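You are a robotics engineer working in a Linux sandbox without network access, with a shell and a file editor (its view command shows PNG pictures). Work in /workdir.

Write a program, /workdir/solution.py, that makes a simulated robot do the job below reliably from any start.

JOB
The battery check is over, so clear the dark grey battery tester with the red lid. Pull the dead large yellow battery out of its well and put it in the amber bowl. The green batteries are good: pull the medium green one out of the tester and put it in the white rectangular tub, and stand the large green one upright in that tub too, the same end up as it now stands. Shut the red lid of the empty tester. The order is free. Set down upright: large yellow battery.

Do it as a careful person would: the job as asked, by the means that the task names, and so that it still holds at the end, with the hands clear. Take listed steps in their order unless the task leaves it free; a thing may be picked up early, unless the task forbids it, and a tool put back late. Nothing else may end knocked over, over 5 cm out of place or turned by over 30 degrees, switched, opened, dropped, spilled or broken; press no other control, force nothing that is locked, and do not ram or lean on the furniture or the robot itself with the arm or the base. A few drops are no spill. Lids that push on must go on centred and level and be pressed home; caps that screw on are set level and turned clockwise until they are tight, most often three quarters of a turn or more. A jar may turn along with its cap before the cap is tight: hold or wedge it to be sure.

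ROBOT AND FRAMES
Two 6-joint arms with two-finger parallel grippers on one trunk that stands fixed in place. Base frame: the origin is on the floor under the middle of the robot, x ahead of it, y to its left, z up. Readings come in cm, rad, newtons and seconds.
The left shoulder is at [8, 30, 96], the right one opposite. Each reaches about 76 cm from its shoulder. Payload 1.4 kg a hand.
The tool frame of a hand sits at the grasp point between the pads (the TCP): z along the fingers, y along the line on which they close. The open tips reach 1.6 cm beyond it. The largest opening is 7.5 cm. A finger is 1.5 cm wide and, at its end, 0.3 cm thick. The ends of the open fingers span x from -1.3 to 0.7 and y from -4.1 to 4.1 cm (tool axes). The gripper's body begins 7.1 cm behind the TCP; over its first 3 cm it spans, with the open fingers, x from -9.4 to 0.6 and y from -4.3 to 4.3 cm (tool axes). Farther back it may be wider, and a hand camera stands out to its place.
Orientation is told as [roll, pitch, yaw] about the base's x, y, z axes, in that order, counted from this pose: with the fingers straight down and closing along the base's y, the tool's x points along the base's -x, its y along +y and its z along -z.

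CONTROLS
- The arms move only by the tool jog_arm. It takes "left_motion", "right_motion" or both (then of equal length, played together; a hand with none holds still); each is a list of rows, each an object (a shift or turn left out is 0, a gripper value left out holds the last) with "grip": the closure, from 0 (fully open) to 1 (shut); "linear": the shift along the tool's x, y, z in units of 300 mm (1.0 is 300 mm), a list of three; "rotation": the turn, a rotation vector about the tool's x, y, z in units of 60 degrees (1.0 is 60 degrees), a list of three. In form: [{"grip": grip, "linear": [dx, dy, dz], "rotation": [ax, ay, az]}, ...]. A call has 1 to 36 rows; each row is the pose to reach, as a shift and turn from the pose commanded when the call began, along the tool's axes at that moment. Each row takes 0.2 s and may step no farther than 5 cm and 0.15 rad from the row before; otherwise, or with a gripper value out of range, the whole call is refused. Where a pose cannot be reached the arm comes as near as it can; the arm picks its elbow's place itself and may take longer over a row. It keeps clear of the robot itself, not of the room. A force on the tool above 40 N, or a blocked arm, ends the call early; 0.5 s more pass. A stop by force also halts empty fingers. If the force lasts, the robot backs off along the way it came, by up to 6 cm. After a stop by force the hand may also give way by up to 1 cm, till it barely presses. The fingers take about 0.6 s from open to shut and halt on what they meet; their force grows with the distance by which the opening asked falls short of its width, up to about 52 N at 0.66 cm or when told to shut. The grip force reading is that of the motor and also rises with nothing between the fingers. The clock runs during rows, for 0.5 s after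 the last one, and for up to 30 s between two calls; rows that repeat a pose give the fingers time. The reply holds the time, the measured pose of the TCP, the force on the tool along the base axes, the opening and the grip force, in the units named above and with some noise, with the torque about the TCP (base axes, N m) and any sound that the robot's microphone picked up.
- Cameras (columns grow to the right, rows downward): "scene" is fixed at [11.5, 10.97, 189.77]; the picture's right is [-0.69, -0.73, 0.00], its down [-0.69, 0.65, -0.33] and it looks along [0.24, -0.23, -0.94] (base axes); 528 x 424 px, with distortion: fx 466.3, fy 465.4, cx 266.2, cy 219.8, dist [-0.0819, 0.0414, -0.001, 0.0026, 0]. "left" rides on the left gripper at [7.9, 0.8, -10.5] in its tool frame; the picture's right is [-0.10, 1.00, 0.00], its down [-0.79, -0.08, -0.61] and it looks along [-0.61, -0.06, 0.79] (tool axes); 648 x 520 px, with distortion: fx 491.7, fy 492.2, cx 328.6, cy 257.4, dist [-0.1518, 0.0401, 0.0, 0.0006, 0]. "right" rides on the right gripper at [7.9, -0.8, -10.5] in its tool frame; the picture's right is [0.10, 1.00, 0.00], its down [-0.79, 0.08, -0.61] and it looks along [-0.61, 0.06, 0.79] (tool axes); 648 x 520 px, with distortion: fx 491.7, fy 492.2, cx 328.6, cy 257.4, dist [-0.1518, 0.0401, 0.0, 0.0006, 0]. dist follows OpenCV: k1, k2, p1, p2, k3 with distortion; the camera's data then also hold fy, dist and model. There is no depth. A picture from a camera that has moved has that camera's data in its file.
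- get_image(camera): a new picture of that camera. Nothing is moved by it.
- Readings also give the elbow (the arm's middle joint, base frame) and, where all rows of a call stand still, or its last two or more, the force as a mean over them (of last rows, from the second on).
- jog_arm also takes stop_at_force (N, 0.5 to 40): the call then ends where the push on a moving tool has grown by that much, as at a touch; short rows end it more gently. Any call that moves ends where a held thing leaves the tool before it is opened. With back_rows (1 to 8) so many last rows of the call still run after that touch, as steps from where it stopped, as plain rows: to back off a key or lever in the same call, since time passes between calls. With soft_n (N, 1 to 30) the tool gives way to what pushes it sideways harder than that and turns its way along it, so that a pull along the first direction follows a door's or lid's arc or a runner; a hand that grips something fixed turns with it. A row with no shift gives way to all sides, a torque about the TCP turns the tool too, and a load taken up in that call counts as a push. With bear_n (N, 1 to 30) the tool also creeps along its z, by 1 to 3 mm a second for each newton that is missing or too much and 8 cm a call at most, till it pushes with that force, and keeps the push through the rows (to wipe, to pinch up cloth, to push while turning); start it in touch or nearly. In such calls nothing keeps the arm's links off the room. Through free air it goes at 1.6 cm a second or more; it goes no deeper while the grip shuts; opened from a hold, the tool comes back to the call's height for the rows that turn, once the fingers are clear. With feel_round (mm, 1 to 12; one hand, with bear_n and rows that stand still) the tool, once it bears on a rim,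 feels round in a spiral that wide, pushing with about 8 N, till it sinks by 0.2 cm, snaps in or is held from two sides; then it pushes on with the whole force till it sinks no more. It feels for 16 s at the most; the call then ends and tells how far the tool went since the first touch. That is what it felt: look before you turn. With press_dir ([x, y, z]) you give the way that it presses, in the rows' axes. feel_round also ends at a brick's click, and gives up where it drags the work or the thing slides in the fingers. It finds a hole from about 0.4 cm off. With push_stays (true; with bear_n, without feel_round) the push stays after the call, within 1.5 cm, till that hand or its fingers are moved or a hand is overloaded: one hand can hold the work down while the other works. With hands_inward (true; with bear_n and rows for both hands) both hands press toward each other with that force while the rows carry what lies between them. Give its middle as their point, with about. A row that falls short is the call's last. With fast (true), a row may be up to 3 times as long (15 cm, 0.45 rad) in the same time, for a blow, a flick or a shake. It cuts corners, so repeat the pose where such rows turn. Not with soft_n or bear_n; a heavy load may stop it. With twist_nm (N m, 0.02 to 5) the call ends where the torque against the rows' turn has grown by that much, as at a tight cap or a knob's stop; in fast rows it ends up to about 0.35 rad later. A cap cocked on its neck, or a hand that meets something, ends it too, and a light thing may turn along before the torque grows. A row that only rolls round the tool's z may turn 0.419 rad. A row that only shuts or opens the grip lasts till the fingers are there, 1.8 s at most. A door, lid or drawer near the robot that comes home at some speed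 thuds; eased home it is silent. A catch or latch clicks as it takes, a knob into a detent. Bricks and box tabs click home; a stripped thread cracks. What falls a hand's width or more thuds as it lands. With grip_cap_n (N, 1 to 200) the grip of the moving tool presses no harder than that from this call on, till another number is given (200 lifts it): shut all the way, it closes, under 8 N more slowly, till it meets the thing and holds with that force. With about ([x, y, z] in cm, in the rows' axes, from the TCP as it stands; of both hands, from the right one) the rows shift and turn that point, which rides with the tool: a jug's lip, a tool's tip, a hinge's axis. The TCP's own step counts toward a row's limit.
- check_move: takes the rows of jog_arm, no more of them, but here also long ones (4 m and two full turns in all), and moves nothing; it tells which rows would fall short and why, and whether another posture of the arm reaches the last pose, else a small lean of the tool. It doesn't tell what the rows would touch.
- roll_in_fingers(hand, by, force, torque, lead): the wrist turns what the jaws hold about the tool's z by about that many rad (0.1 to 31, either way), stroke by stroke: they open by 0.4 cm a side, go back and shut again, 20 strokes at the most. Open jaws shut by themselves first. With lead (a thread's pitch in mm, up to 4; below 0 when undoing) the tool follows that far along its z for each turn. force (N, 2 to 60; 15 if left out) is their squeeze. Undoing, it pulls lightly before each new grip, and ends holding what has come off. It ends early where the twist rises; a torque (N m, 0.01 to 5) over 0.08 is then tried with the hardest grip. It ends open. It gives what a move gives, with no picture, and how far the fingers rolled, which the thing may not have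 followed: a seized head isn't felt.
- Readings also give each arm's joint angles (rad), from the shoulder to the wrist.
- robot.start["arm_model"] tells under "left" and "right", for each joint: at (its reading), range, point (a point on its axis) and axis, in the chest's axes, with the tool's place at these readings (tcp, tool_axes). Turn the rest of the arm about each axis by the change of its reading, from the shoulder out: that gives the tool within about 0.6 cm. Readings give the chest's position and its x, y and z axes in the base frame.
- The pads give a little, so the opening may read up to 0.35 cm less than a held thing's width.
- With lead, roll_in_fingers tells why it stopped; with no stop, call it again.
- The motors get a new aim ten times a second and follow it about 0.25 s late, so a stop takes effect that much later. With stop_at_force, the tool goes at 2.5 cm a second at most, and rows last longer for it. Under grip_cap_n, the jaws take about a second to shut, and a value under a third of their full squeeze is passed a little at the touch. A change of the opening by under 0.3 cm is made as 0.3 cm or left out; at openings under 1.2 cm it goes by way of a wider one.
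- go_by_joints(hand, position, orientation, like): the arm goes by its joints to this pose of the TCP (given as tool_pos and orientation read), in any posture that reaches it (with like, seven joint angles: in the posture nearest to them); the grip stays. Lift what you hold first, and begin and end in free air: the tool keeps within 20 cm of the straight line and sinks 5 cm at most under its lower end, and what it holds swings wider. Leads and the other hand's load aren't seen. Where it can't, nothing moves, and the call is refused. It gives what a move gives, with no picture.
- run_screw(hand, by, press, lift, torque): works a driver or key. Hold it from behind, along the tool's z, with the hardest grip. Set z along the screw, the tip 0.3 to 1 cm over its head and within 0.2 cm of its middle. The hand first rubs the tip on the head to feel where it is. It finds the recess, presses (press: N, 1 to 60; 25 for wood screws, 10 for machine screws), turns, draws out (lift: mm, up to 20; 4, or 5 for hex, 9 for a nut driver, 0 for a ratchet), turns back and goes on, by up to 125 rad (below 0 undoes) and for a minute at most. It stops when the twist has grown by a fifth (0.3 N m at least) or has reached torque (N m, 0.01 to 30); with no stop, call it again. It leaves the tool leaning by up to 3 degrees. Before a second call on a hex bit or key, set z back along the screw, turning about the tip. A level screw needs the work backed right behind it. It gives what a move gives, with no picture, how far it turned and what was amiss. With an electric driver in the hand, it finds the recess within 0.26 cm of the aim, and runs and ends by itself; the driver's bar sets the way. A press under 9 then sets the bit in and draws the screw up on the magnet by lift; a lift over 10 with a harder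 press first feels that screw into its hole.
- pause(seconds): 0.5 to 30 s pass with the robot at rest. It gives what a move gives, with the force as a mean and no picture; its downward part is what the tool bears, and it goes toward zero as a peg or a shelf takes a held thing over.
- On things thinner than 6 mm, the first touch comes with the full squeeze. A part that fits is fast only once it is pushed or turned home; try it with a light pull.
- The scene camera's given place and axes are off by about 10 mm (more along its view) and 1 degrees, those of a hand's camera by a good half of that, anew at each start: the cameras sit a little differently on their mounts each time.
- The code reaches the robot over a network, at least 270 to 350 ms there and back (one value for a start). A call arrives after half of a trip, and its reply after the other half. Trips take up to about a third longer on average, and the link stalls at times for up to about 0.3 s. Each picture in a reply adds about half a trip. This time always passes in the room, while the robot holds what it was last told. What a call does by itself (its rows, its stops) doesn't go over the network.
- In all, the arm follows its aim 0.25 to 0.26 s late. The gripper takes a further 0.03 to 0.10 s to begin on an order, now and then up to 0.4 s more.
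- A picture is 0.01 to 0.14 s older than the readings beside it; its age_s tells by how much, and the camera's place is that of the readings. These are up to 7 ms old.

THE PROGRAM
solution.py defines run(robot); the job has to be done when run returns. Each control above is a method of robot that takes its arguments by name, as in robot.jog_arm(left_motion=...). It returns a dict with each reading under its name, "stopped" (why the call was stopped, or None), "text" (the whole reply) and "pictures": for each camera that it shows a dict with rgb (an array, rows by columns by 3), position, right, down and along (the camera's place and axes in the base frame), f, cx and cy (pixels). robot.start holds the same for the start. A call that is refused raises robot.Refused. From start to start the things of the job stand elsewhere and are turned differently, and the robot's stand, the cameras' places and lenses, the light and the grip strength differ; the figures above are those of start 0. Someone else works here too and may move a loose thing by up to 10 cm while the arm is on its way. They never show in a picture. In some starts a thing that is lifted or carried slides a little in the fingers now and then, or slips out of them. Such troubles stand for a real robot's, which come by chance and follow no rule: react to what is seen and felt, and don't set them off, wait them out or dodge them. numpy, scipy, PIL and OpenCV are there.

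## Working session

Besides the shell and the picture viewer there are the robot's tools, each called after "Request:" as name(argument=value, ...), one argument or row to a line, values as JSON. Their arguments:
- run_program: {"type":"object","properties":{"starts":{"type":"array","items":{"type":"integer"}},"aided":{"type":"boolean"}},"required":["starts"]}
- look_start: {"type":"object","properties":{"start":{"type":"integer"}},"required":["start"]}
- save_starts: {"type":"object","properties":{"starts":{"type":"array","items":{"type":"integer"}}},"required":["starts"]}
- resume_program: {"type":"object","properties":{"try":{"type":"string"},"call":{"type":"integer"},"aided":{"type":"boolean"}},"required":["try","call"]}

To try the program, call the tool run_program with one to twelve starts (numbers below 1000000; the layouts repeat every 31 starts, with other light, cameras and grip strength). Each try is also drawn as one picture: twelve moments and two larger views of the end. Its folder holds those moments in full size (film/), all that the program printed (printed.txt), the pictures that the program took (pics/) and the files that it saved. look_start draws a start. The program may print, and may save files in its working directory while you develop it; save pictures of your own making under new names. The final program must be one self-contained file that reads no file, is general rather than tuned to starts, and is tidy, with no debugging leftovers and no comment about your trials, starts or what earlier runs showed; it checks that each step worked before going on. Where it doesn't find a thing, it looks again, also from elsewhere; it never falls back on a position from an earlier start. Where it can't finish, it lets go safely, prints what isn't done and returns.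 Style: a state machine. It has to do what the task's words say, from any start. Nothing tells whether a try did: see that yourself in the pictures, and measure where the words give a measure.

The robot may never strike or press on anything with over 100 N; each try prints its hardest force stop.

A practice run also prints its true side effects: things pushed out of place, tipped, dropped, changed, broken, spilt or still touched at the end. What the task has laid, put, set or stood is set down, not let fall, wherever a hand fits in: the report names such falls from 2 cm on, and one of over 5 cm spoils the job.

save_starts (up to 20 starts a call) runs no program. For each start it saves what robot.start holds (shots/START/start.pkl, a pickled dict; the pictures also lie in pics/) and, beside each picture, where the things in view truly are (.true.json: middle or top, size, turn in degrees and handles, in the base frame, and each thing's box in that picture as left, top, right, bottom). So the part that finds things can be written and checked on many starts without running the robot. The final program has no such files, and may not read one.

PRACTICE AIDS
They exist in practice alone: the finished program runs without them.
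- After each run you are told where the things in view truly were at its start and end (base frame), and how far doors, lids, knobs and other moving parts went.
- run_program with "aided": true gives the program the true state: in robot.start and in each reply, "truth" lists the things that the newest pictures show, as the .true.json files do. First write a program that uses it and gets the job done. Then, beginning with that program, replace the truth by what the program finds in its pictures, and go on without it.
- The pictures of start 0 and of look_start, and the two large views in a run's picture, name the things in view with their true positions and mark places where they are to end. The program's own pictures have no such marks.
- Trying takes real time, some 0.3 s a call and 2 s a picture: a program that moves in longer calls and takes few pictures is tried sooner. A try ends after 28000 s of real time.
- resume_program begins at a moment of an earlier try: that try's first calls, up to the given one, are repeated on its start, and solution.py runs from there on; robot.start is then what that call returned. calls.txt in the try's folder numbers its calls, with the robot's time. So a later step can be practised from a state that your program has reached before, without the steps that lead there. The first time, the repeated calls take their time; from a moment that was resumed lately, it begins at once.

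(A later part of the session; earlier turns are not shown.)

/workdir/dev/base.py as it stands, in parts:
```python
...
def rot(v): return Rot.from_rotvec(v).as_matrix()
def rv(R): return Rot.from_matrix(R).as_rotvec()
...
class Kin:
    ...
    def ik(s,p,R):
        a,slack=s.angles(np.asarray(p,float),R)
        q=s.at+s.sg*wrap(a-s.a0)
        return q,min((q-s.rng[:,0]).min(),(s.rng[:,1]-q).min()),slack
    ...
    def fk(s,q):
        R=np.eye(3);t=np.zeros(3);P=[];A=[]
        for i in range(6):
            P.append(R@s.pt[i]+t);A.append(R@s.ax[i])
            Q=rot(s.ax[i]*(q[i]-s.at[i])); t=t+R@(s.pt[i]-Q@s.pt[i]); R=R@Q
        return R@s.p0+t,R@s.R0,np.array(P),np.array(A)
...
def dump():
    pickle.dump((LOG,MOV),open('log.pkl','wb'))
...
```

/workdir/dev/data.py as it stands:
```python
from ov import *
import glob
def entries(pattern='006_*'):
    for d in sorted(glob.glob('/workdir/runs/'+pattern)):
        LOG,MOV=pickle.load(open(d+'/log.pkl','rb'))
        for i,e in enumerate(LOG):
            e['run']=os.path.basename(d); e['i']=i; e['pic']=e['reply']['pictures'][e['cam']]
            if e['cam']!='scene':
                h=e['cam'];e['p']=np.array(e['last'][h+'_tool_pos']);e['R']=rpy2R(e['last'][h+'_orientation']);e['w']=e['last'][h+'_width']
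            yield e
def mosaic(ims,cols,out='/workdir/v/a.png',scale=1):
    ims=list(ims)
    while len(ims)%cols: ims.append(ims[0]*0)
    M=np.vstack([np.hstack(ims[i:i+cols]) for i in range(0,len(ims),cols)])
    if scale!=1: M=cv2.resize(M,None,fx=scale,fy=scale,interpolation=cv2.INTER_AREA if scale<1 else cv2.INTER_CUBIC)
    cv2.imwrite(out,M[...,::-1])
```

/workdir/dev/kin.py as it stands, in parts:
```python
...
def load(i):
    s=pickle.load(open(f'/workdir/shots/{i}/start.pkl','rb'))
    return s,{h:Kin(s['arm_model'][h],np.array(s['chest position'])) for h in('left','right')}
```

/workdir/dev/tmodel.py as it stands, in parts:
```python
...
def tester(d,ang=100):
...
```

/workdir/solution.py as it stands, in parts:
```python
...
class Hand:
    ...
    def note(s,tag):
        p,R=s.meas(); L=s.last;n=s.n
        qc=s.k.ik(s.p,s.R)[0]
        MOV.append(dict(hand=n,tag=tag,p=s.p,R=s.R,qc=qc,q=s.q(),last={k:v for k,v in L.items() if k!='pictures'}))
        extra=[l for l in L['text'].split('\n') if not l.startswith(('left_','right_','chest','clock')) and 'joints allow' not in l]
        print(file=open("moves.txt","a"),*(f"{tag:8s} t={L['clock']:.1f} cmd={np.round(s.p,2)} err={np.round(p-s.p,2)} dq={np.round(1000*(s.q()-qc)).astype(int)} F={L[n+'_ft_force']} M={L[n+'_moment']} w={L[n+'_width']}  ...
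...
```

```bash
cd /workdir/dev; sed -n '1,/G.setdefault/p' a8.py > a9.py; cat >> a9.py <<'EOF'
pickle.dump(G,open('G.pkl','wb'))
EOF
python3 a9.py; cat > a10.py <<'EOF'
from edge import *
G=pickle.load(open('G.pkl','rb'))
for (st,h),L in list(G.items()):
    S=pickle.load(open(f'/workdir/shots/{st}/start.pkl','rb')); K=Kin(S['arm_model'][h],np.array(S['chest position']))
    print(st,h[0],' | '.join(f"{np.round(pt-p,1)} {np.round(np.degrees(rv(R.T@Rt)),1)}" for p,R,pt,Rt,c in L[1:]))
def mA(K,p,R,z): return p+R@z[:3]+z[6:9],R@rot(z[3:6])
def mB(K,p,R,z):
    a,B=K.fk(K.ik(p,R)[0]+z[:6])[:2]; return a+z[6:9]+B@z[9:12],B
def mC(K,p,R,z):
    a,B=K.fk(K.ik(p,R)[0]+np.r_[0,0,0,z[3:6]])[:2]; return p+z[:3],B
def mD(K,p,R,z):
    a,B=K.fk(K.ik(p,R)[0]+z[:6])[:2]; return a+z[6:9],B
def mE(K,p,R,z): return p+z[:3],R@rot(z[3:6])
for name,m,sig in(('tool',mA,[.5]*3+[.06]*3+[.5]*3),('joint+tool',mB,[.015]*3+[.06]*3+[.5]*3+[.5]*3),('wrist about tcp',mC,[.7]*3+[.06]*3),('joint',mD,[.015]*3+[.06]*3+[.5]*3),('rot about tcp',mE,[.7]*3+[.06]*3)):
    E=[];Z=[]
    for (st,h),L in G.items():
        if len(L)<3: continue
        S=pickle.load(open(f'/workdir/shots/{st}/start.pkl','rb')); K=Kin(S['arm_model'][h],np.array(S['chest position']))
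        def res(z):
            r=[]
            for p,R,pt,Rt,c in L:
                a,B=m(K,p,R,z); r+=[(a+B@Rt.T@(c-pt)-c)/0.2,rv(B@Rt.T)/0.006]
            return np.concatenate(r+[z/sig])
        z=least_squares(res,np.zeros(len(sig))).x; r=res(z); E.append(r[:-len(sig)].reshape(-1,6)); Z.append(z)
    E=np.vstack(E); print(name,np.round(E.std(0)*[.2,.2,.2,.344,.344,.344],2),'mean',np.round(np.mean(Z,0),3),'std',np.round(np.std(Z,0),3))
EOF
python3 a10.py
```

```text
0 l [-0.5  0.9 -0.6] [-1.9  2.1 -1.6] | [-0.5  0.8 -0.6] [-1.9  2.5 -1.8] | [-0.5  0.8 -0.7] [-1.8  2.5 -1.7]
0 r [-0.2 -1.  -1.2] [ 0.4  3.6 -4.5] | [-0.2 -1.  -1.2] [ 0.3  3.9 -4.4] | [-0.1 -1.2 -1.2] [ 0.5  4.  -4. ]
13 l [-0.6  0.2 -0.5] [-1.2  0.6  1.5] | [-0.5  0.1 -0.6] [-1.   0.7  1.5]
14 l [-0.4  0.3 -1. ] [-0.1  2.4 -0.8] | [-0.3  0.3 -1. ] [-0.4  2.4 -0.9] | [-0.4  0.2 -1. ] [-0.5  2.4 -0.9]
14 r [-0.5 -0.1 -0.1] [ 0.3 -0.7 -1.2] | [-0.5  0.1 -0. ] [ 0.5 -0.8 -1.2] | [-0.4 -0.2 -0.1] [ 0.7 -0.7 -1.1]
16 l [-1.2  0.4  0.1] [-0.6 -0.6 -1.5] | [-1.1  0.3  0.2] [-0.7 -0.3 -1.5] | [-1.1  0.3  0.2] [-0.8 -0.2 -1.5]
16 r [-0.5 -0.9 -0.9] [ 2.   1.8 -0.6] | [-0.4 -0.7 -0.9] [ 2.3  1.9 -0.4] | [-0.2 -1.  -1. ] [ 2.5  2.3 -0.2]
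2 l [-1.1 -0.3  1.7] [ 0.  -5.3 -6.7] | [-1.2 -0.4  1.8] [-0.5 -5.5 -6.9] | [-1.1 -0.4  1.7] [-0.3 -5.5 -6.9]
2 r [-1.4  0.4  0.9] [-0.4 -4.   0.4]
5 l [-0.2  0.8 -1.9] [-0.1  5.5 -3.5] | [-0.2  0.6 -1.9] [-0.2  5.6 -3.5] | [-0.2  0.7 -2. ] [-0.1  5.5 -3.4]
5 r [-0.6 -0.  -0.7] [ 2.1  0.9 -2.4] | [-0.5  0.1 -0.7] [ 1.9  1.  -2.3] | [-0.3 -0.2 -0.8] [ 2.   0.7 -2.2]
7 l [-0.7 -0.2  0.3] [-1.1 -1.   1.4] | [-0.7 -0.2  0.3] [-1.1 -1.   1.4] | [-0.6 -0.2  0.3] [-1.  -0.8  1.4]
7 r [-0.3 -0.4 -0.3] [-0.3  1.  -1.8] | [-0.2 -0.4 -0.3] [-0.5  1.  -1.9] | [-0.1 -0.6 -0.4] [-0.3  1.1 -1.6]
9 l [-0.3  0.6 -0.7] [-2.4  1.7 -0.5] | [-0.3  0.4 -0.6] [-2.8  2.2 -0.8] | [-0.3  0.4 -0.6] [-2.9  2.4 -0.9]
9 r [-0.6 -0.7 -0.7] [0.4 1.  0.3] | [-0.5 -0.7 -0.7] [0.2 1.1 0.3] | [-0.3 -0.9 -0.7] [0.1 1.3 0.5]
tool [0.08 0.22 0.15 0.28 0.32 0.28] mean [ 0.736 -0.027 -0.15  -0.003  0.018 -0.027  0.015 -0.024  0.042] std [0.561 0.176 0.179 0.023 0.042 0.037 0.422 0.295 0.26 ]
joint+tool [0.08 0.17 0.09 0.23 0.3  0.27] mean [ 0.007  0.    -0.004  0.024  0.019  0.013  0.183  0.008  0.051  0.46
  0.026 -0.091] std [0.006 0.008 0.003 0.037 0.019 0.044 0.512 0.192 0.127 0.23  0.2   0.249]
wrist about tcp [0.13 0.29 0.3  0.25 0.3  0.28] mean [-0.517 -0.034 -0.346  0.019  0.015  0.008] std [0.241 0.663 0.702 0.042 0.016 0.045]
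joint [0.1  0.21 0.17 0.23 0.3  0.27] mean [ 0.008 -0.    -0.002  0.023  0.019  0.013 -0.105  0.036 -0.154] std [0.006 0.009 0.004 0.037 0.019 0.044 0.735 0.423 0.141]
rot about tcp [0.13 0.3  0.29 0.28 0.32 0.28] mean [-0.518 -0.034 -0.353 -0.003  0.017 -0.027] std [0.243 0.669 0.704 0.023 0.042 0.037]
```

```bash
mkdir -p /workdir/src; cd /workdir/src
cat > 10_geometry.py <<'EOF'
"""Clear the battery tester: sort the three batteries and shut the lid.

The scene camera maps the counter. The hand cameras find the batteries, guide the
grasps and check every step. Lengths are in cm, angles in rad, all in the base frame.
"""
from collections import namedtuple

import cv2
import numpy as np
from scipy.ndimage import map_coordinates
from scipy.optimize import least_squares
from scipy.spatial.transform import Rotation

UP = np.array([0.0, 0.0, 1.0])
FINGERS_DOWN = np.diag([-1.0, 1.0, -1.0])
COUNTER = 91.4
FULL_OPENING = 7.5
DEG = np.pi / 180


class Setback(Exception):
    """A step did not work as planned."""


# ---------------------------------------------------------------- geometry

def rot(vector):
    return cv2.Rodrigues(np.array(vector, float))[0]


def rotvec(matrix):
    return Rotation.from_matrix(matrix).as_rotvec()


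def norm(vector):
    return np.linalg.norm(vector, axis=-1)


def unit(vector):
    return vector / (norm(vector)[..., None] + 1e-12)


def wrap(angle):
    return (angle + np.pi) % (2 * np.pi) - np.pi


def heading(yaw):
    return np.array([np.cos(yaw), np.sin(yaw), 0.0])


def bearing(vector):
    return np.arctan2(vector[1], vector[0])


def tool_axes(yaw, tilt):
    """Axes of a tool whose fingers lean by tilt from straight down toward the heading yaw."""
    return rot(yaw * UP) @ rot([0, -tilt, 0]) @ FINGERS_DOWN


class Pose(namedtuple("Pose", "p R")):
    """A place and its axes."""

    def __matmul__(self, other):
        return Pose(self.p + self.R @ other.p, self.R @ other.R)

    def inverse(self):
        return Pose(-self.R.T @ self.p, self.R.T)

    def outer(self, points):
        return np.asarray(points, float) @ self.R.T + self.p

    def inner(self, points):
        return (np.asarray(points, float) - self.p) @ self.R

    def shifted(self, by):
        return Pose(self.p + by, self.R)

    def turned(self, by, pivot):
        turn = rot(by)
        return Pose(pivot + turn @ (self.p - pivot), turn @ self.R)

    def toward(self, other, share):
        return Pose(self.p + share * (other.p - self.p), self.R @ rot(share * rotvec(self.R.T @ other.R)))


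ORIGIN = Pose(np.zeros(3), np.eye(3))


def level(place, yaw=0.0):
    return Pose(np.array(place, float), rot(yaw * UP))


EOF
cat > 20_arm.py <<'EOF'
# ---------------------------------------------------------------- arms

class Arm:
    """Kinematics of one arm, built from the robot's own arm model."""

    def __init__(self, model, chest):
        real = norm(np.array(model["axis"])) > 0.5
        self.at = np.array(model["at"])[real]
        self.range = np.array(model["range"])[real]
        self.points = np.array(model["point"])[real] + chest
        self.axes = unit(np.array(model["axis"])[real])
        self.tool = Pose(np.array(model["tcp"]) + chest, rot(rotvec(np.array(model["tool_axes"]).T)))
        base, shoulder, elbow, forearm, hand, roll = self.points
        wrist = hand + self.axes[4] * ((roll - hand) @ self.axes[4])
        self.base, self.wrist = base, self.tool.inner(wrist)
        self.shoulder = norm((shoulder - base)[:2]), shoulder[2]
        self.links = norm(np.diff([shoulder, elbow, forearm, wrist], axis=0))
        self.zero = self.angles(self.tool)[0]
        self.signs = np.array([np.sign(wrap(self.angles(self.forward(self.at + step))[0] - self.zero) @ step)
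                               for step in 0.01 * np.eye(6)])

    def angles(self, pose):
        upper, fore, last = self.links
        wrist = pose.outer(self.wrist)
        swing = bearing(wrist - self.base)
        out, fingers = heading(swing), pose.R[:, 2]
        pitch = np.arctan2(fingers[2], fingers @ out)
        side = np.arcsin(np.clip(fingers[1] * out[0] - fingers[0] * out[1], -1, 1))
        far = (wrist - self.base) @ out - self.shoulder[0] - last * np.cos(pitch)
        high = wrist[2] - self.shoulder[1] - last * np.sin(pitch)
        span = np.hypot(far, high)
        bend = np.arccos(np.clip((span ** 2 - upper ** 2 - fore ** 2) / (2 * upper * fore), -1, 1))
        lift = np.arctan2(high, far) + np.arctan2(fore * np.sin(bend), upper + fore * np.cos(bend))
        across = np.cos(pitch) * UP - np.sin(pitch) * out
        roll = np.arctan2(across @ pose.R[:, 1], -across @ pose.R[:, 0])
        return np.array([swing, lift, bend, pitch - lift + bend, side, roll]), upper + fore - span

    def inverse(self, pose):
        """Joint angles for a pose, and the reach that is left over."""
        angles, spare = self.angles(pose)
        return self.at + self.signs * wrap(angles - self.zero), spare

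    def forward(self, joints):
        chain = ORIGIN
        for point, axis, turn in zip(self.points, self.axes, joints - self.at):
            chain = chain @ ORIGIN.turned(axis * turn, point)
        return chain @ self.tool


class Hand:
    """One hand. Its poses are true ones: the readings with the measured errors taken out."""

    FRICTION = np.array([0.004, 0.010, 0.007, 0.006, 0.005, 0.005])
    ERRORS = np.array([0.01, 0.01, 0.01, 0.05, 0.03, 0.05, 2.5, 2.5, 0.4])

    def __init__(self, robot, side):
        self.robot, self.side, self.reply = robot, side, robot.start
        self.arm = Arm(robot.start["arm_model"][side], np.array(robot.start["chest position"]))
        self.told_mount = self.read_pose().inverse() @ camera_pose(robot.start["pictures"][side])
        self.mount = self.told_mount
        self.offsets, self.shift = np.zeros(6), np.zeros(3)
        self.calibrated = False
        self.resync()

    def read_pose(self):
        axes = Rotation.from_euler("xyz", self.reply[self.side + "_orientation"]).as_matrix()
        return Pose(np.array(self.reply[self.side + "_tool_pos"], float), axes @ FINGERS_DOWN)

    def resync(self):
        """Take the pose that is read as the one commanded, as after a call that ended early."""
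        self.command = self.read_pose()
        self.joints = self.arm.inverse(self.command)[0]
        self.sag, self.drag = np.zeros(6), np.zeros(6)

    def true(self, joints):
        return self.arm.forward(joints + self.offsets).shifted(self.shift)

    @property
    def pose(self):
        return self.true(self.arm.inverse(self.read_pose())[0])

    @property
    def goal(self):
        return self.true(self.joints)

    @property
    def width(self):
        return self.reply[self.side + "_width"]

    def solve(self, pose):
        """Joint readings for a pose, and how far inside the arm's range it lies (cm)."""
        joints, spare = self.arm.inverse(pose.shifted(-self.shift))
        joints = joints - self.offsets
        room = min((joints - self.arm.range[:, 0]).min(), (self.arm.range[:, 1] - joints).min())
        return joints, min(spare, 20 * room)

    def margin(self, *poses):
        return min(self.solve(pose)[1] for pose in poses)

    def radial(self, point):
        return bearing(point - self.arm.base)

    def play(self, path, opening=None, **options):
        """Run through joint goals, one a row, leading each by the friction that it has to overcome."""
        for first in range(0, len(path), 36):
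            rows, start = [], self.command
            for joints in path[first:first + 36]:
                self.drag = np.clip(self.drag + joints - self.joints, -self.FRICTION, self.FRICTION)
                self.joints = joints
                aim = np.clip(joints + self.sag + self.drag, *(self.arm.range + [0.03, -0.03]).T)
                self.command = self.arm.forward(aim)
                step = start.inverse() @ self.command
                rows.append({"linear": list(step.p / 30), "rotation": list(rotvec(step.R) / (60 * DEG))})
                if opening is not None:
                    rows[-1]["grip"] = 1 - opening / FULL_OPENING
            try:
                self.reply = self.robot.jog_arm(**{self.side + "_motion": rows}, **options)
            except self.robot.Refused as refusal:
                self.resync()
                raise Setback(f"a move was refused: {refusal}")
            if self.reply["stopped"] or "out of reach" in self.reply["text"]:
                self.resync()
                raise Setback(f"the {self.side} arm stopped: {self.reply['stopped'] or 'out of reach'}")

    def move(self, *poses, pace=2.0, opening=None):
        """Go in straight lines through the poses, by pace cm a row."""
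        path, start = [], self.goal
        for end in poses:
            rows = int(1 + max(norm(end.p - start.p) / pace, norm(rotvec(start.R.T @ end.R)) / (0.04 * pace)))
            for row in range(1, rows + 1):
                joints, margin = self.solve(start.toward(end, row / rows))
                if margin < 0:
                    raise Setback(f"a pose is beyond the {self.side} arm")
                path.append(joints)
            start = end
        self.play(path, opening)

    def swing(self, pose, opening=None):
        """Go to a pose by the joints, in free air."""
        joints, start = self.solve(pose)[0], self.goal
        rows = int(2 + max(norm(pose.p - start.p) / 2.5, np.abs(joints - self.joints).max() / 0.06,
                           norm(rotvec(start.R.T @ pose.R)) / 0.08))
        self.play(list(np.linspace(self.joints, joints, rows + 1)[1:]), opening)

    def settle(self, within=0.15):
        """Take out what friction and load leave between the goal and the pose that is read."""
        for _ in range(4):
            if norm(self.pose.p - self.goal.p) < within:
                break
            error = self.joints - self.arm.inverse(self.read_pose())[0]
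            self.sag = np.clip(self.sag + 0.8 * error, -0.06, 0.06)
            self.play([self.joints])

    def grip(self, opening):
        self.play([self.joints] * 3, opening)

    def look(self):
        picture = self.robot.get_image(camera=self.side)["pictures"][self.side]
        joints = self.arm.inverse(camera_pose(picture) @ self.told_mount.inverse())[0]
        return HandView(picture, self, joints)

    def calibrate(self, view, seen, known):
        """Find the errors of the readings from a thing that was seen at one pose and stands at another."""
        from_tool = view.tool.inverse() @ seen

        def misfit(errors):
            now = self.arm.forward(view.joints + errors[:6]).shifted(errors[6:]) @ from_tool
            return np.r_[(now.p - known.p) / 0.1, rotvec(now.R @ known.R.T) / [0.005, 0.005, 0.03],
                         errors / self.ERRORS]

        errors = least_squares(misfit, np.zeros(9)).x
        self.offsets, self.shift, self.calibrated = errors[:6], errors[6:], True


EOF
cat > 30_vision.py <<'EOF'
# ---------------------------------------------------------------- pictures

def camera_pose(picture):
    axes = np.c_[picture["right"], picture["down"], picture["along"]]
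    return Pose(np.array(picture["position"], float), rot(rotvec(axes)))


def ramp(value, low, high):
    return np.clip((value - low) / (high - low), 0, 1)


def sample(image, pixels):
    return map_coordinates(image, [pixels[..., 1], pixels[..., 0]], order=1, mode="nearest")


class View:
    """A picture with its camera's pose and a map for each colour that is looked for."""

    def __init__(self, picture, camera=None, blur=0.6):
        self.picture, self.camera = picture, camera or camera_pose(picture)
        self.focal = np.array([picture["f"], picture.get("fy", picture["f"])])
        self.centre = np.array([picture["cx"], picture["cy"]])
        self.dist = np.array(picture.get("dist", np.zeros(5)), float)
        image = cv2.GaussianBlur(picture["rgb"].astype(np.float32), (0, 0), blur)
        self.hidden = np.zeros(image.shape[:2], bool)
        r, g, b = np.moveaxis(image / (image.max(2, keepdims=True) + 12), 2, 0)
        light = np.log(image.mean(2) + 8) / 1.2
        self.maps = {
            "red": ramp(r - g - 0.6 * np.abs(g - b), 0.1, 0.36),
            "yellow": ramp(np.minimum(r, g) - b - 0.8 * np.maximum(np.abs(r - g) - 0.2, 0), 0.15, 0.5),
            "green": ramp(g - r - 1.5 * np.maximum(b - g, 0), 0.03, 0.28),
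            "pale": light,
            "dark": -light,
        }

    def project(self, points):
        local = self.camera.inner(points)
        depth = np.maximum(local[..., 2], 0.1)
        x, y = local[..., 0] / depth, local[..., 1] / depth
        k1, k2, p1, p2, k3 = self.dist
        r2 = np.minimum(x * x + y * y, 1.5)
        gain = 1 + r2 * (k1 + r2 * (k2 + r2 * k3))
        return self.centre + self.focal * np.stack([x * (gain + 2 * p1 * y) + p2 * (r2 + 2 * x * x),
                                                    y * (gain + 2 * p2 * x) + p1 * (r2 + 2 * y * y)], -1)

    def on_plane(self, pixel, height):
        """The point at that height which the pixel shows, or None if it looks over the plane."""
        flat = ((np.array(pixel, float) - self.centre) / self.focal).reshape(1, 1, 2)
        ray = self.camera.R @ np.r_[cv2.undistortPoints(flat, np.eye(3), self.dist).ravel(), 1]
        length = (height - self.camera.p[2]) / (ray[2] or 1e-9)
        return self.camera.p + length * ray if 0 < length < 200 else None

    def shows(self, pixels):
        size = np.array(self.hidden.shape[::-1])
        column, row = np.moveaxis(np.clip(pixels, 0, size - 1).astype(int), -1, 0)
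        return ((pixels > 2) & (pixels < size - 3)).all(-1) & ~self.hidden[row, column]


class HandView(View):
    """A picture from a hand camera, in which the gripper hides a part."""

    def __init__(self, picture, hand, joints):
        super().__init__(picture, blur=0.9)
        self.hand, self.joints, self.width = hand, joints, hand.width
        self.place()

    def place(self):
        """Set the camera's pose and the gripper's mask from the hand's present calibration."""
        self.tool = self.hand.true(self.joints)
        self.camera = self.tool @ self.hand.mount
        mask = np.zeros(self.hidden.shape, np.uint8)
        for corners in Fingers(self.width).faces():
            rim = np.vstack([np.linspace(a, b, 6) for a, b in zip(corners, np.roll(corners, -1, 0))])
            cv2.fillPoly(mask, [self.project(self.tool.outer(rim)).astype(np.int32)], 1)
        self.hidden = cv2.dilate(mask, np.ones((7, 7), np.uint8)) > 0


# ---------------------------------------------------------------- shapes

class Box:
    def __init__(self, colour, low, high, pose=ORIGIN):
        self.colour, self.ends, self.pose = colour, np.array([low, high], float), pose

    def hit(self, eye, rays):
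        rays = rays @ self.pose.R
        along = (self.ends - self.pose.inner(eye))[:, None] / np.where(np.abs(rays) < 1e-9, 1e-9, rays)
        enter, leave = along.min(0).max(1), along.max(0).min(1)
        return np.where(enter <= leave, enter, np.inf)

    def edges(self, eye):
        points, ways = [], []
        for axis, way in enumerate(np.eye(3)):
            low, high = self.ends[:, axis]
            steps = np.linspace(low, high, max(2, int((high - low) / 0.4) + 1))[1:-1]
            for picks in ((0, 0), (0, 1), (1, 0), (1, 1)):
                corner = self.ends[np.roll((0,) + picks, axis), range(3)] * (1 - way)
                points.append(corner + steps[:, None] * way)
                ways.append(np.tile(way, (len(steps), 1)))
        return self.pose.outer(np.vstack(points)), np.vstack(ways) @ self.pose.R.T


class Cylinder:
    def __init__(self, colour, radius, low, high, centre=(0, 0)):
        self.colour, self.radius, self.ends, self.centre = colour, radius, (low, high), np.r_[centre, 0.0]

    def hit(self, eye, rays):
        eye = eye - self.centre
        a, b = (rays[:, :2] ** 2).sum(1) + 1e-12, rays[:, :2] @ eye[:2]
        square = b * b - a * (eye[:2] @ eye[:2] - self.radius ** 2)
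        half = np.sqrt(np.maximum(square, 0))
        caps = (np.array(self.ends) - eye[2])[:, None] / np.where(np.abs(rays[:, 2]) < 1e-9, 1e-9, rays[:, 2])
        enter, leave = np.maximum((-b - half) / a, caps.min(0)), np.minimum((half - b) / a, caps.max(0))
        return np.where((square > 0) & (enter <= leave), enter, np.inf)

    def edges(self, eye):
        eye = eye - self.centre
        graze = np.arccos(min(1, self.radius / (norm(eye[:2]) + 1e-9)))
        heights = np.linspace(*self.ends, max(4, int((self.ends[1] - self.ends[0]) / 0.2) + 2))[1:-1]
        angles = bearing(eye) + np.linspace(0, 2 * np.pi, 32, endpoint=False)
        ring = np.c_[np.cos(angles), np.sin(angles), 0 * angles]
        points = [self.radius * heading(bearing(eye) + turn) + heights[:, None] * UP for turn in (-graze, graze)]
        points += [self.radius * ring + end * UP for end in self.ends]
        ways = [np.tile(UP, (2 * len(heights), 1))] + [np.cross(UP, ring)] * 2
        return np.vstack(points) + self.centre, np.vstack(ways)


class Model:
    """Coloured solids. Where two colours meet in a view, the first of them in COLOURS marks the edge."""

    COLOURS = ("red", "yellow", "green", "pale", "dark", "plain")

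    def __init__(self, parts):
        self.parts = parts
        self.ranks = np.array([self.COLOURS.index(part.colour) for part in parts])

    def cast(self, eye, points):
        """Colour rank and index of the part that each line of sight meets first; past the last if none."""
        lengths = np.array([part.hit(eye, points - eye) for part in self.parts])
        first, met = lengths.argmin(0), np.isfinite(lengths.min(0))
        return np.where(met, self.ranks[first], len(self.COLOURS)), np.where(met, first, len(self.parts))

    def outline(self, eye):
        """Points on the edges seen from eye, the way out of their colour, and that colour's rank."""
        edges = [part.edges(eye) for part in self.parts]
        points = np.vstack([edge[0] for edge in edges])
        owner = np.repeat(range(len(edges)), [len(edge[0]) for edge in edges])
        normals = unit(np.cross(np.vstack([edge[1] for edge in edges]), points - eye))
        (a, part_a), (b, part_b) = self.cast(eye, points + 0.01 * normals), self.cast(eye, points - 0.01 * normals)
        first, second, plain = np.minimum(a, b), np.maximum(a, b), self.COLOURS.index("plain")
        keep = (a != b) & ((part_a == owner) | (part_b == owner)) & (first < plain)
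        keep &= (first != plain - 1) | (second != plain)
        return points[keep], (normals * np.where(a < b, -1, 1)[:, None])[keep], first[keep]


class Fingers:
    """The outline of the two fingers as the hand's own camera sees it, in the tool frame."""

    CORNERS = np.array([[-5.26, 0, -5.0], [-0.66, 0, 1.57], [0.63, 0, 1.6], [0.63, 0.27, 1.6],
                        [0.66, 0.74, -1.11], [0.68, 2.55, -5.5], [0.68, 2.6, -7.5], [0.68, 0, -7.5]])
    POINTS_PER_EDGE = (16, 3, 2, 8, 10)

    def __init__(self, width):
        self.sides = [(self.CORNERS + [0, width / 2, 0]) * [1, side, 1] for side in (-1, 1)]

    def faces(self):
        palm = np.array([[0.6, -6, -5.9], [0.6, 6, -5.9], [0.6, 6, -10], [0.6, -6, -10]])
        return self.sides + [corners[[0, 1, 2, 7]] for corners in self.sides] + [palm]

    def outline(self, eye):
        points, normals = [], []
        for side, corners in zip((-1, 1), self.sides):
            for a, b, count in zip(corners, corners[1:], self.POINTS_PER_EDGE):
                points.append(np.linspace(a, b, 2 * count + 1)[1::2])
                normals.append(side * unit(np.cross(b - a, points[-1] - eye)))
        points = np.vstack(points)
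        return points, np.vstack(normals), np.full(len(points), Model.COLOURS.index("dark"))


# ---------------------------------------------------------------- fitting shapes to pictures

def trace(view, model, pose):
    """The model's outline in the picture: its points, their pixels, outward normals and colour ranks."""
    points, normals, ranks = model.outline(pose.inner(view.camera.p))
    pixels = view.project(pose.outer(points))
    return points, pixels, unit(view.project(pose.outer(points + 0.05 * normals)) - pixels), ranks


def find_edges(view, model, pose, reach):
    """Look across the outline for the edges. Gives points, edge pixels, normals and edge strengths."""
    points, pixels, normals, ranks = trace(view, model, pose)
    seen = view.shows(pixels)
    points, pixels, normals, ranks = points[seen], pixels[seen], normals[seen], ranks[seen]
    steps = np.arange(-reach - 1, reach + 1.01, 0.5)
    profile = np.zeros((len(points), len(steps)))
    for rank in set(ranks):
        own = ranks == rank
        profile[own] = sample(view.maps[Model.COLOURS[rank]], pixels[own, None] + steps[:, None] * normals[own, None])
    fall, steps = profile[:, :-4] - profile[:, 4:], steps[2:-2]
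    best = np.clip((fall * np.exp(-0.5 * (steps / reach) ** 2)).argmax(1), 1, len(steps) - 2)
    before, peak, after = (fall[range(len(best)), best + k] for k in (-1, 0, 1))
    offset = steps[best] + 0.25 * np.clip((before - after) / np.minimum(before - 2 * peak + after, -1e-9), -2, 2)
    strength = ramp(peak, 0.06, 0.25) * np.where(ranks > 2, 0.6, 1)
    return points, pixels + offset[:, None] * normals, normals, strength


def fit(sights, pose, pivot, spread, reaches=(16, 12, 8, 5, 4, 3)):
    """Move a pose until the models lie on their edges in the (view, model) sights.

    The rows of spread are the likely shifts and turns (about pivot). Gives the pose
    and the share of the outline that was found.
    """
    def moved(amounts):
        twist = amounts @ spread
        return pose.turned(twist[3:], pivot).shifted(twist[:3])

    def gaps(amounts):
        now = moved(amounts)
        return np.concatenate([((view.project(now.outer(points)) - pixels) * normals).sum(1)
                               for (view, _), (points, pixels, normals, _) in zip(sights, edges)])

    amounts, free = np.zeros(len(spread)), np.eye(len(spread))
    for reach in reaches:
        edges = [find_edges(view, model, moved(amounts), reach) for view, model in sights]
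        strength = np.concatenate([edge[3] for edge in edges])
        if len(strength) < 8:
            return pose, 0.0
        for _ in range(3):
            gap = gaps(amounts)
            slope = np.array([gaps(amounts + 1e-3 * step) - gap for step in free]) / 1e-3
            weighted = slope * strength ** 2 / ((reach / 4) ** 2 + gap ** 2)
            amounts = amounts - np.linalg.solve(weighted @ slope.T + free, weighted @ gap + amounts)
    return moved(amounts), np.mean((np.abs(gaps(amounts)) < 1.5) & (strength > 0.15))


def spread_of(shifts, turns, axes=np.eye(3)):
    return np.diag(np.r_[shifts, turns]) @ np.kron(np.eye(2), axes.T)


def slide(view, model, pose, span, cell):
    """The pixel shift, within span, at which the model's outline meets most contrast, and that contrast."""
    _, pixels, normals, ranks = trace(view, model, pose)
    count = int(span / cell)
    score = np.zeros((2 * count + 1,) * 2)
    for rank in set(ranks):
        image = cv2.GaussianBlur(view.maps[Model.COLOURS[rank]], (0, 0), 0.7 * cell)[::cell, ::cell]
        free = ~view.hidden[::cell, ::cell]
        image, free = (np.pad(layer, 2 * count + 3) for layer in (image * (0.4 if rank > 2 else 1), free))
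        for pixel, normal in zip(pixels[ranks == rank] / cell + count + 3, normals[ranks == rank]):
            ends = np.round([pixel - 1.5 * normal, pixel + 1.5 * normal]).astype(int)
            if ends.min() >= 0 and (ends.max(0) + 2 * count < image.shape[::-1]).all():
                inner, outer = (np.s_[row:row + 2 * count + 1, column:column + 2 * count + 1] for column, row in ends)
                score += (image[inner] - image[outer]) * (free[inner] & free[outer])
    row, column = np.unravel_index(score.argmax(), score.shape)
    return (np.array([column, row]) - count) * cell, score.max() / max(len(pixels), 1)


def fit_mount(hand, views):
    """Measure where the hand's camera sits from the outline of the fingers in its pictures."""
    grid = np.stack(np.meshgrid(*[np.arange(-2, 2.01, 0.2)] * 3), -1).reshape(-1, 3)
    score, sights = -0.4 * norm(grid) ** 2, []
    for view in views:
        view, fingers = View(view.picture, hand.told_mount, blur=1.0), Fingers(view.width)
        points, _, normals, _ = trace(view, fingers, ORIGIN)
        pixels = view.project(points + grid[:, None])
        contrast = sample(view.maps["dark"], pixels - 5 * normals) - sample(view.maps["dark"], pixels + 5 * normals)
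        score += np.clip(contrast, -0.2, 0.5).sum(1)
        sights.append((view, fingers))
    start = ORIGIN.shifted(grid[score.argmax()])
    tool, found = fit(sights, start, hand.told_mount.p, spread_of([0.6] * 3, [0.012] * 3), (14, 10, 6, 4, 3))
    return tool.inverse() @ hand.told_mount, found


EOF
cat > 40_things.py <<'EOF'
# ---------------------------------------------------------------- the things of the job

class Cell:
    """A battery. Its pose is that of its middle, with z toward the banded end."""

    def __init__(self, name, colour, radius, length, label, well, home, upright):
        self.name, self.colour, self.radius, self.length = name, colour, radius, length
        self.label, self.well, self.home, self.upright = label, well, home, upright
        self.in_well, self.pose, self.done, self.setbacks = well is not None, None, False, 0
        self.model = Model(self.parts(np.zeros(3)))

    def parts(self, middle):
        foot = middle[2] - self.length / 2
        return [Cylinder(self.colour, self.radius, foot, foot + self.label, middle[:2]),
                Cylinder("plain", self.radius, foot + self.label, foot + self.length, middle[:2])]


class Tester:
    """The battery tester. Its frame lies on the counter under the lid's hinge, x pointing behind it."""

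    HINGE = np.array([0, 0, 7.7])
    MIDDLE = np.array([-3, 0, 5.0])
    LID_OPEN = 100 * DEG
    BODY = [Box("dark", [-7.89, -5.97, 0], [0.38, 5.97, 1.07]),
            Box("dark", [-7.89, -5.97, 1], [-5.93, 5.97, 2.52]),
            Box("dark", [-0.4, -2.93, 1], [0.4, 2.93, 7.2]),
            Box("pale", [-7.6, -5.21, 2.52], [-5.83, 1.55, 2.54]),
            Cylinder("dark", 2.13, 1, 2.79, (-3, 3.4)),
            Cylinder("dark", 1.68, 1, 3.93, (-3, -0.8)),
            Cylinder("dark", 1.08, 1, 3.8, (-3, -4.09))]

    def __init__(self):
        self.pose, self.lid = None, self.LID_OPEN

    def lid_parts(self, angle):
        pose = Pose(self.HINGE, rot([0, angle, 0]))
        return [Box("red", [-4.56, -5.51, -0.11], [0.29, 5.51, 0.15], pose),
                Box("red", [-6.17, -1.44, -0.11], [-4.46, 1.44, 0.15], pose)]

    def model(self, cells, lid=None):
        held = [part for cell in cells if cell.in_well for part in cell.parts(cell.well)]
        return Model(self.BODY + self.lid_parts(self.lid if lid is None else lid) + held)


def job_cells():
    return [Cell("large green battery", "green", 1.65, 6.1, 4.9, None, "tub", True),
            Cell("large yellow battery", "yellow", 1.65, 6.1, 4.9, np.array([-3, 3.4, 4.25]), "bowl", True),
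            Cell("medium green battery", "green", 1.27, 5.0, 3.95, np.array([-3, -0.8, 4.8]), "tub", False)]


def sight_tester(view, model, guess, span):
    """Fit the tester in a hand's picture, searching span pixels round the guess."""
    shift, _ = slide(view, model, guess, span, 4)
    middle = guess.outer(Tester.MIDDLE)
    turn = view.camera.R @ (np.array([-shift[1], shift[0], 0]) / view.focal[0])
    guess = guess.turned(turn, view.camera.p)
    return fit([(view, model)], guess, guess.outer(Tester.MIDDLE), spread_of([1.5] * 3, [0.08] * 3))


EOF
cat > /workdir/dev/lib.py <<'EOF'
import glob,pickle,sys,os,json,time
src=''.join(open(f).read() for f in sorted(glob.glob('/workdir/src/[0-8]*.py')))
exec(compile(src,'/workdir/dev/_all.py','exec')); open('/workdir/dev/_all.py','w').write(src)
np.set_printoptions(precision=2,suppress=True,linewidth=200)
class Fake:
    class Refused(Exception): pass
    def __init__(s,st): s.start=pickle.load(open(f'/workdir/shots/{st%31}/start.pkl','rb')) if isinstance(st,int) else st
def mosaic(ims,cols,out='/workdir/v/a.png',scale=1):
    ims=list(ims); h=max(i.shape[0] for i in ims); w=max(i.shape[1] for i in ims)
    ims=[np.pad(i,((0,h-i.shape[0]),(0,w-i.shape[1]),(0,0))) for i in ims]
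    while len(ims)%cols: ims.append(ims[0]*0)
    M=np.vstack([np.hstack(ims[i:i+cols]) for i in range(0,len(ims),cols)])
    if scale!=1: M=cv2.resize(M,None,fx=scale,fy=scale,interpolation=cv2.INTER_AREA if scale<1 else cv2.INTER_CUBIC)
    cv2.imwrite(out,M[...,::-1])
def overlay(view,items,txt='',gamma=0.7):
    im=(255*(view.picture['rgb']/255.)**gamma).astype(np.uint8)
    for model,pose in items:
        for u in trace(view,model,pose)[1]:
            if np.abs(u).max()<3000: cv2.circle(im,tuple((u*16).astype(int)),16,(0,255,255),-1,cv2.LINE_AA,4)
    if isinstance(view,HandView): im=np.ascontiguousarray(im[::-1,::-1])
    cv2.putText(im,txt,(5,im.shape[0]-10),0,0.7,(255,0,255),2)
    return im
EOF
cd /workdir/dev; cat > t2.py <<'EOF'
from lib import *
FM,MOUNT=pickle.load(open('mount.pkl','rb'))
cells=job_cells(); T=Tester()
for st in (0,2,5,7,9,13,14,16):
    LOG,_=pickle.load(open(f'/workdir/runs/006_start{st}/log.pkl','rb')); rb=Fake(st)
    for side in('left','right'):
        H=Hand(rb,side); V=[]
        for e in LOG:
            if e['cam']!=side: continue
            H.reply=e['last']; pic=e['reply']['pictures'][side]
            v=HandView(pic,H,H.arm.inverse(camera_pose(pic)@H.told_mount.inverse())[0]); v.tag=e['tag']; V.append(v)
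            piv=[t for t in e['reply']['truth'] if 'lid' in t['name'] and 'tester' in t['name']]
            if piv: K=level(np.array(piv[0]['pivot'])-[0,0,7.7])
        t=time.time(); H.mount,f=fit_mount(H,V[:2]); t1=time.time()-t
        x=MOUNT[(f'006_start{st}',side)]
        s=f"{st} {side[0]} mount {H.mount.p-H.told_mount.p-x[:3]} {(rotvec(H.mount.R@H.told_mount.R.T)-x[3:])/DEG} f={f:.2f} "
        for v in V:
            if v.tag in('far','near'):
                v.place(); t=time.time(); P,f=sight_tester(v,T.model(cells),K.shifted([2,-2,0]),200)
                s+=f"| {P.p-K.p} f={f:.2f} "
                if not H.calibrated: H.calibrate(v,P,K)
        print(s,f"{t1:.1f} {time.time()-t:.1f}")
EOF
python3 t2.py
```

```text
0 l mount [-0.01  0.12 -0.07] [0.03 0.07 0.05] f=0.79 | [ 0.36 -1.36  1.18] f=0.87 | [-0.01  0.15  0.06] f=0.87 | [0.   0.18 0.08] f=0.88  0.4 0.1
0 r mount [ 0.06 -0.04  0.02] [-0.02  0.11 -0.12] f=0.81 | [0.73 0.84 1.97] f=0.92 | [-0.02  0.01  0.01] f=0.90 | [-0.15  0.29  0.05] f=0.86  0.3 0.1
2 l mount [-0.11 -0.06 -0.06] [0.07 0.11 0.03] f=0.72 | [-0.17  0.43 -3.12] f=0.78 | [ 0.07  0.06 -0.02] f=0.81 | [0.06 0.11 0.01] f=0.81  0.2 0.1
2 r mount [-0.05  0.08  0.03] [ 0.14  0.15 -0.07] f=0.79 | [ 0.73 -0.86 -1.89] f=0.88  0.2 0.1
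5 l mount [-0.13  0.08 -0.07] [-0.08  0.1   0.05] f=0.82 | [ 0.61 -0.96  3.17] f=0.87 | [ 0.04  0.11 -0.05] f=0.83 | [ 0.02  0.13 -0.02] f=0.81  0.3 0.1
5 r mount [ 0.04  0.08 -0.01] [0.05 0.19 0.03] f=0.75 | [0.44 0.87 0.78] f=0.88 | [-0.03 -0.16 -0.01] f=0.79 | [-0.26  0.13  0.11] f=0.83  0.3 0.1
7 l mount [-0.01 -0.07 -0.09] [-0.    0.21  0.19] f=0.80 | [ 0.36 -0.04 -0.54] f=0.84 | [-0.17  0.12  0.03] f=0.48 | [-0.08  0.1   0.04] f=0.87  0.3 0.1
7 r mount [-0.08  0.02  0.  ] [0.01 0.17 0.03] f=0.81 | [0.56 0.29 0.52] f=0.81 | [-0.04 -0.03  0.01] f=0.75 | [-0.16  0.25  0.08] f=0.77  0.2 0.1
9 l mount [-0.14  0.01 -0.11] [-0.03  0.07  0.15] f=0.80 | [ 0.22 -1.22  1.32] f=0.85 | [ 0.93 -0.   -1.1 ] f=0.36 | [ 0.94 -0.02 -1.12] f=0.34  0.3 0.1
9 r mount [ 0.15  0.1  -0.13] [0.05 0.06 0.08] f=0.77 | [0.53 0.84 0.82] f=0.89 | [-0.06 -0.04  0.03] f=0.90 | [-0.25  0.24  0.09] f=0.93  0.2 0.1
13 l mount [-0.03  0.1  -0.06] [-0.07  0.05  0.01] f=0.74 | [ 0.51 -0.46  0.74] f=0.86 | [-0.05  0.07  0.03] f=0.83  0.2 0.1Traceback (most recent call last):
  File "/workdir/dev/t2.py", line 14, in <module>
    t=time.time(); H.mount,f=fit_mount(H,V[:2]); t1=time.time()-t
                             ~~~~~~~~~^^^^^^^^^
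  File "/workdir/dev/_all.py", line 535, in fit_mount
    tool, found = fit(sights, start, hand.told_mount.p, spread_of([0.6] * 3, [0.012] * 3), (14, 10, 6, 4, 3))
                  ~~~^^^^^^^^^^^^^^^^^^^^^^^^^^^^^^^^^^^^^^^^^^^^^^^^^^^^^^^^^^^^^^^^^^^^^^^^^^^^^^^^^^^^^^^^
  File "/workdir/dev/_all.py", line 490, in fit
    strength = np.concatenate([edge[3] for edge in edges])
ValueError: need at least one array to concatenate
```

```bash
cd /workdir/dev; cat > t3.py <<'EOF'
from lib import *
H=Hand(Fake(0),'right')
for z in (93,97,100,103,107,112):
    s=f'z={z} '
    for t in (-20,0,10,20,30,35,40,45,50,55,60,65,70):
        r=[r for r in np.arange(8,80,0.5) if H.margin(Pose(np.array([6+r,-30,z]),tool_axes(0,t*DEG)))>0.8]
        s+=f"| {t}:{r[0]:.0f}-{r[-1]:.0f} " if r else f"| {t}:- "
    print(s)
for dy in (10,20,30,40):
    s=f'z=100 dyaw={dy} '
    for t in (30,35,40,45,50,55,60,65,70):
        r=[r for r in np.arange(8,80,0.5) if H.margin(Pose(np.array([6+r,-30,100]),tool_axes(dy*DEG,t*DEG)))>0.8]
        s+=f"| {t}:{r[0]:.0f}-{r[-1]:.0f} " if r else f"| {t}:- "
    print(s)
EOF
python3 t3.py
```

```text
z=93 | -20:8-28 | 0:8-42 | 10:8-48 | 20:8-52 | 30:8-56 | 35:8-59 | 40:8-62 | 45:10-64 | 50:12-66 | 55:15-68 | 60:18-70 | 65:20-72 | 70:21-73 
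z=97 | -20:- | 0:8-38 | 10:8-46 | 20:8-50 | 30:8-54 | 35:8-57 | 40:8-60 | 45:9-62 | 50:10-64 | 55:12-66 | 60:15-68 | 65:18-70 | 70:20-72 
z=100 | -20:- | 0:12-34 | 10:8-42 | 20:8-48 | 30:8-53 | 35:8-56 | 40:8-58 | 45:9-60 | 50:10-62 | 55:12-65 | 60:12-67 | 65:15-69 | 70:18-71 
z=103 | -20:- | 0:- | 10:13-38 | 20:10-46 | 30:8-51 | 35:8-54 | 40:8-56 | 45:9-58 | 50:10-61 | 55:12-64 | 60:12-66 | 65:14-68 | 70:16-70 
z=107 | -20:- | 0:- | 10:- | 20:15-42 | 30:10-48 | 35:9-50 | 40:8-53 | 45:9-56 | 50:10-58 | 55:12-61 | 60:12-64 | 65:14-66 | 70:14-68 
z=112 | -20:- | 0:- | 10:- | 20:- | 30:17-42 | 35:14-46 | 40:12-48 | 45:10-52 | 50:10-54 | 55:12-57 | 60:12-60 | 65:14-62 | 70:14-65 
z=100 dyaw=10 | 30:8-53 | 35:8-56 | 40:9-58 | 45:10-60 | 50:11-62 | 55:12-64 | 60:13-67 | 65:14-69 | 70:15-70 
z=100 dyaw=20 | 30:8-52 | 35:9-54 | 40:10-57 | 45:11-60 | 50:12-62 | 55:13-64 | 60:14-66 | 65:14-68 | 70:16-70 
z=100 dyaw=30 | 30:9-52 | 35:10-54 | 40:11-56 | 45:12-58 | 50:13-60 | 55:14-62 | 60:14-64 | 65:16-66 | 70:16-68 
z=100 dyaw=40 | 30:10-50 | 35:11-52 | 40:12-54 | 45:13-56 | 50:14-58 | 55:15-60 | 60:16-62 | 65:16-64 | 70:18-66 
```

```bash
cd /workdir/dev; cat > spy.py <<'EOF'


# ======== dev harness
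import pickle, os, traceback
np.set_printoptions(precision=2, suppress=True, linewidth=200)
_LOG=[]; _N=[0]
def note(*a): print(*a, file=open('log.txt','a'))
class Spy:
    def __init__(s,r): s.r=r; s.start=r.start; s.Refused=r.Refused; s.truth=r.start.get('truth'); s.clock=0
    def __getattr__(s,name):
        def call(**kw):
            rep=getattr(s.r,name)(**kw); _LOG.append((name,{k:v for k,v in kw.items() if 'motion' not in k},rep))
            if rep.get('truth'): s.truth=rep['truth']
            if name=='get_image':
                T=[f"{t['name'][:6]}{np.array(t['centre'])}"+(f"t{t['tilt']}" if t.get('tilt') else '')+(f"a{t['now']}" if 'now' in t else '') for t in rep.get('truth') or [] if 'batter' in t['name'] or 'bowl' in t['name']]
                note(f"[{len(_LOG)}] pic {kw['camera']}",' '.join(sorted(T)))
            else:
                n='left' if 'left_motion' in kw else 'right'; s.clock=rep['clock']
                extra=[l for l in rep['text'].split('\n') if not l.startswith(('left_','right_','chest','clock')) and 'joints allow' not in l and l.strip()]
                note(f"[{len(_LOG)}] {n[0]} t={rep['clock']:.0f} n={len(kw.get(n+'_motion',[]))} read={np.array(rep[n+'_tool_pos'])} F={np.array(rep[n+'_ft_force'])} w={rep[n+'_width']} gf={rep[n+'_finger_force']}",rep['stopped'] or '',extra or '')
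            return rep
        return call
def _overlay(view,items,txt=''):
    im=(255*(view.picture['rgb']/255.)**0.7).astype(np.uint8)
    for model,pose in items:
        for u in trace(view,model,pose)[1]:
            if np.abs(u).max()<3000: cv2.circle(im,tuple((u*16).astype(int)),16,(0,255,255),-1,cv2.LINE_AA,4)
    if isinstance(view,HandView): im=np.ascontiguousarray(im[::-1,::-1])
    cv2.putText(im,txt,(5,im.shape[0]-10),0,0.8,(255,0,255),2)
    _N[0]+=1; cv2.imwrite(f'o{len(_LOG):03d}_{_N[0]:03d}.jpg',im[...,::-1])
_fit=fit
def fit(sights,*a,**k):
    P,f=_fit(sights,*a,**k); _overlay(sights[0][0],[(sights[0][1],P)],f'{len(_LOG)} f={f:.2f}')
    note(f"     fit {P.p} up={P.R[:,2]} f={f:.2f}"); return P,f
_run=run
def run(robot):
    try: _run(Spy(robot))
    finally: pickle.dump((robot.start,_LOG),open('log.pkl','wb'))
EOF
cat > /workdir/mk.sh <<'EOF'
#!/bin/sh
# usage: mk.sh [final | file...]
cd /workdir
if [ "$1" = final ]; then cat src/[0-9]*.py > solution.py
elif [ -z "$1" ]; then cat src/[0-9]*.py dev/spy.py > solution.py
else cat src/[0-4]*.py "$@" dev/spy.py > solution.py; fi
python3 -m py_compile solution.py && wc -l solution.py
EOF
chmod +x /workdir/mk.sh
cat > e6.py <<'EOF'
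def run(robot):
    piv=np.array([t for t in robot.start['truth'] if t['name']=='battery tester lid'][0]['pivot'])
    T=Tester(); T.pose=level(piv-T.HINGE); cells=job_cells()
    hands=[Hand(robot,s) for s in('left','right')]
    for H in hands:
        if H.goal.p[2]<98: H.move(H.goal.shifted((98.5-H.goal.p[2])*UP))
        s=1 if H.side=='left' else -1
        H.swing(Pose(H.arm.base*[1,1,0]+24*heading(s*35*DEG)+108*UP,tool_axes(s*35*DEG,30*DEG)))
    H=min(hands,key=lambda H:norm(H.arm.base-piv))
    M=T.pose.outer(T.MIDDLE); yaw=H.radial(M)
    H.swing(Pose(M-17*heading(yaw)+10*UP,tool_axes(yaw,40*DEG)),opening=4.2); v2=H.look(); H.grip(7.5); v=H.look()
    H.mount,f=fit_mount(H,[v,v2]); v.place()
    P,f=sight_tester(v,T.model(cells),T.pose,200); H.calibrate(v,P,T.pose)
    tab=lambda a,r=6.17: T.pose.outer(T.HINGE+r*np.array([-np.cos(a),0,np.sin(a)]))
    yaw=H.radial(piv)*0.6
    def at(a,tilt,up=0):
        R=tool_axes(yaw,tilt); return Pose(tab(a)-R@[0.65,0,0.3]+up*UP,R)
    tilt=next(t*DEG for t in range(45,90,3) if H.margin(at(100*DEG,t*DEG,2))>0.8); note('tilt',tilt/DEG)
    H.swing(at(100*DEG,tilt,2).shifted(-7*heading(yaw))); H.settle(); v=H.look()
    T.pose,f=fit([(v,T.model(cells))],T.pose,M,spread_of([1,1,1],[.02]*3))
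    H.move(at(100*DEG,tilt,2),opening=0); H.settle(); H.look()
    end=min(tilt,55*DEG)
    for a in range(100,-1,-10):
        H.move(at(a*DEG,end+(tilt-end)*a/100,-0.8),pace=0.5); note('  a',a,'err',H.pose.p-H.goal.p); H.look()
    for k in range(4):
        H.move(H.goal.shifted(-1*UP),pace=0.5); note('  press',k,'err',H.pose.p-H.goal.p); H.look()
    H.move(H.goal.shifted(8*UP)); H.move(H.goal.shifted(-10*heading(yaw))); H.look()
EOF
cd ..; ./mk.sh dev/e6.py
```

```text
662 solution.py
```

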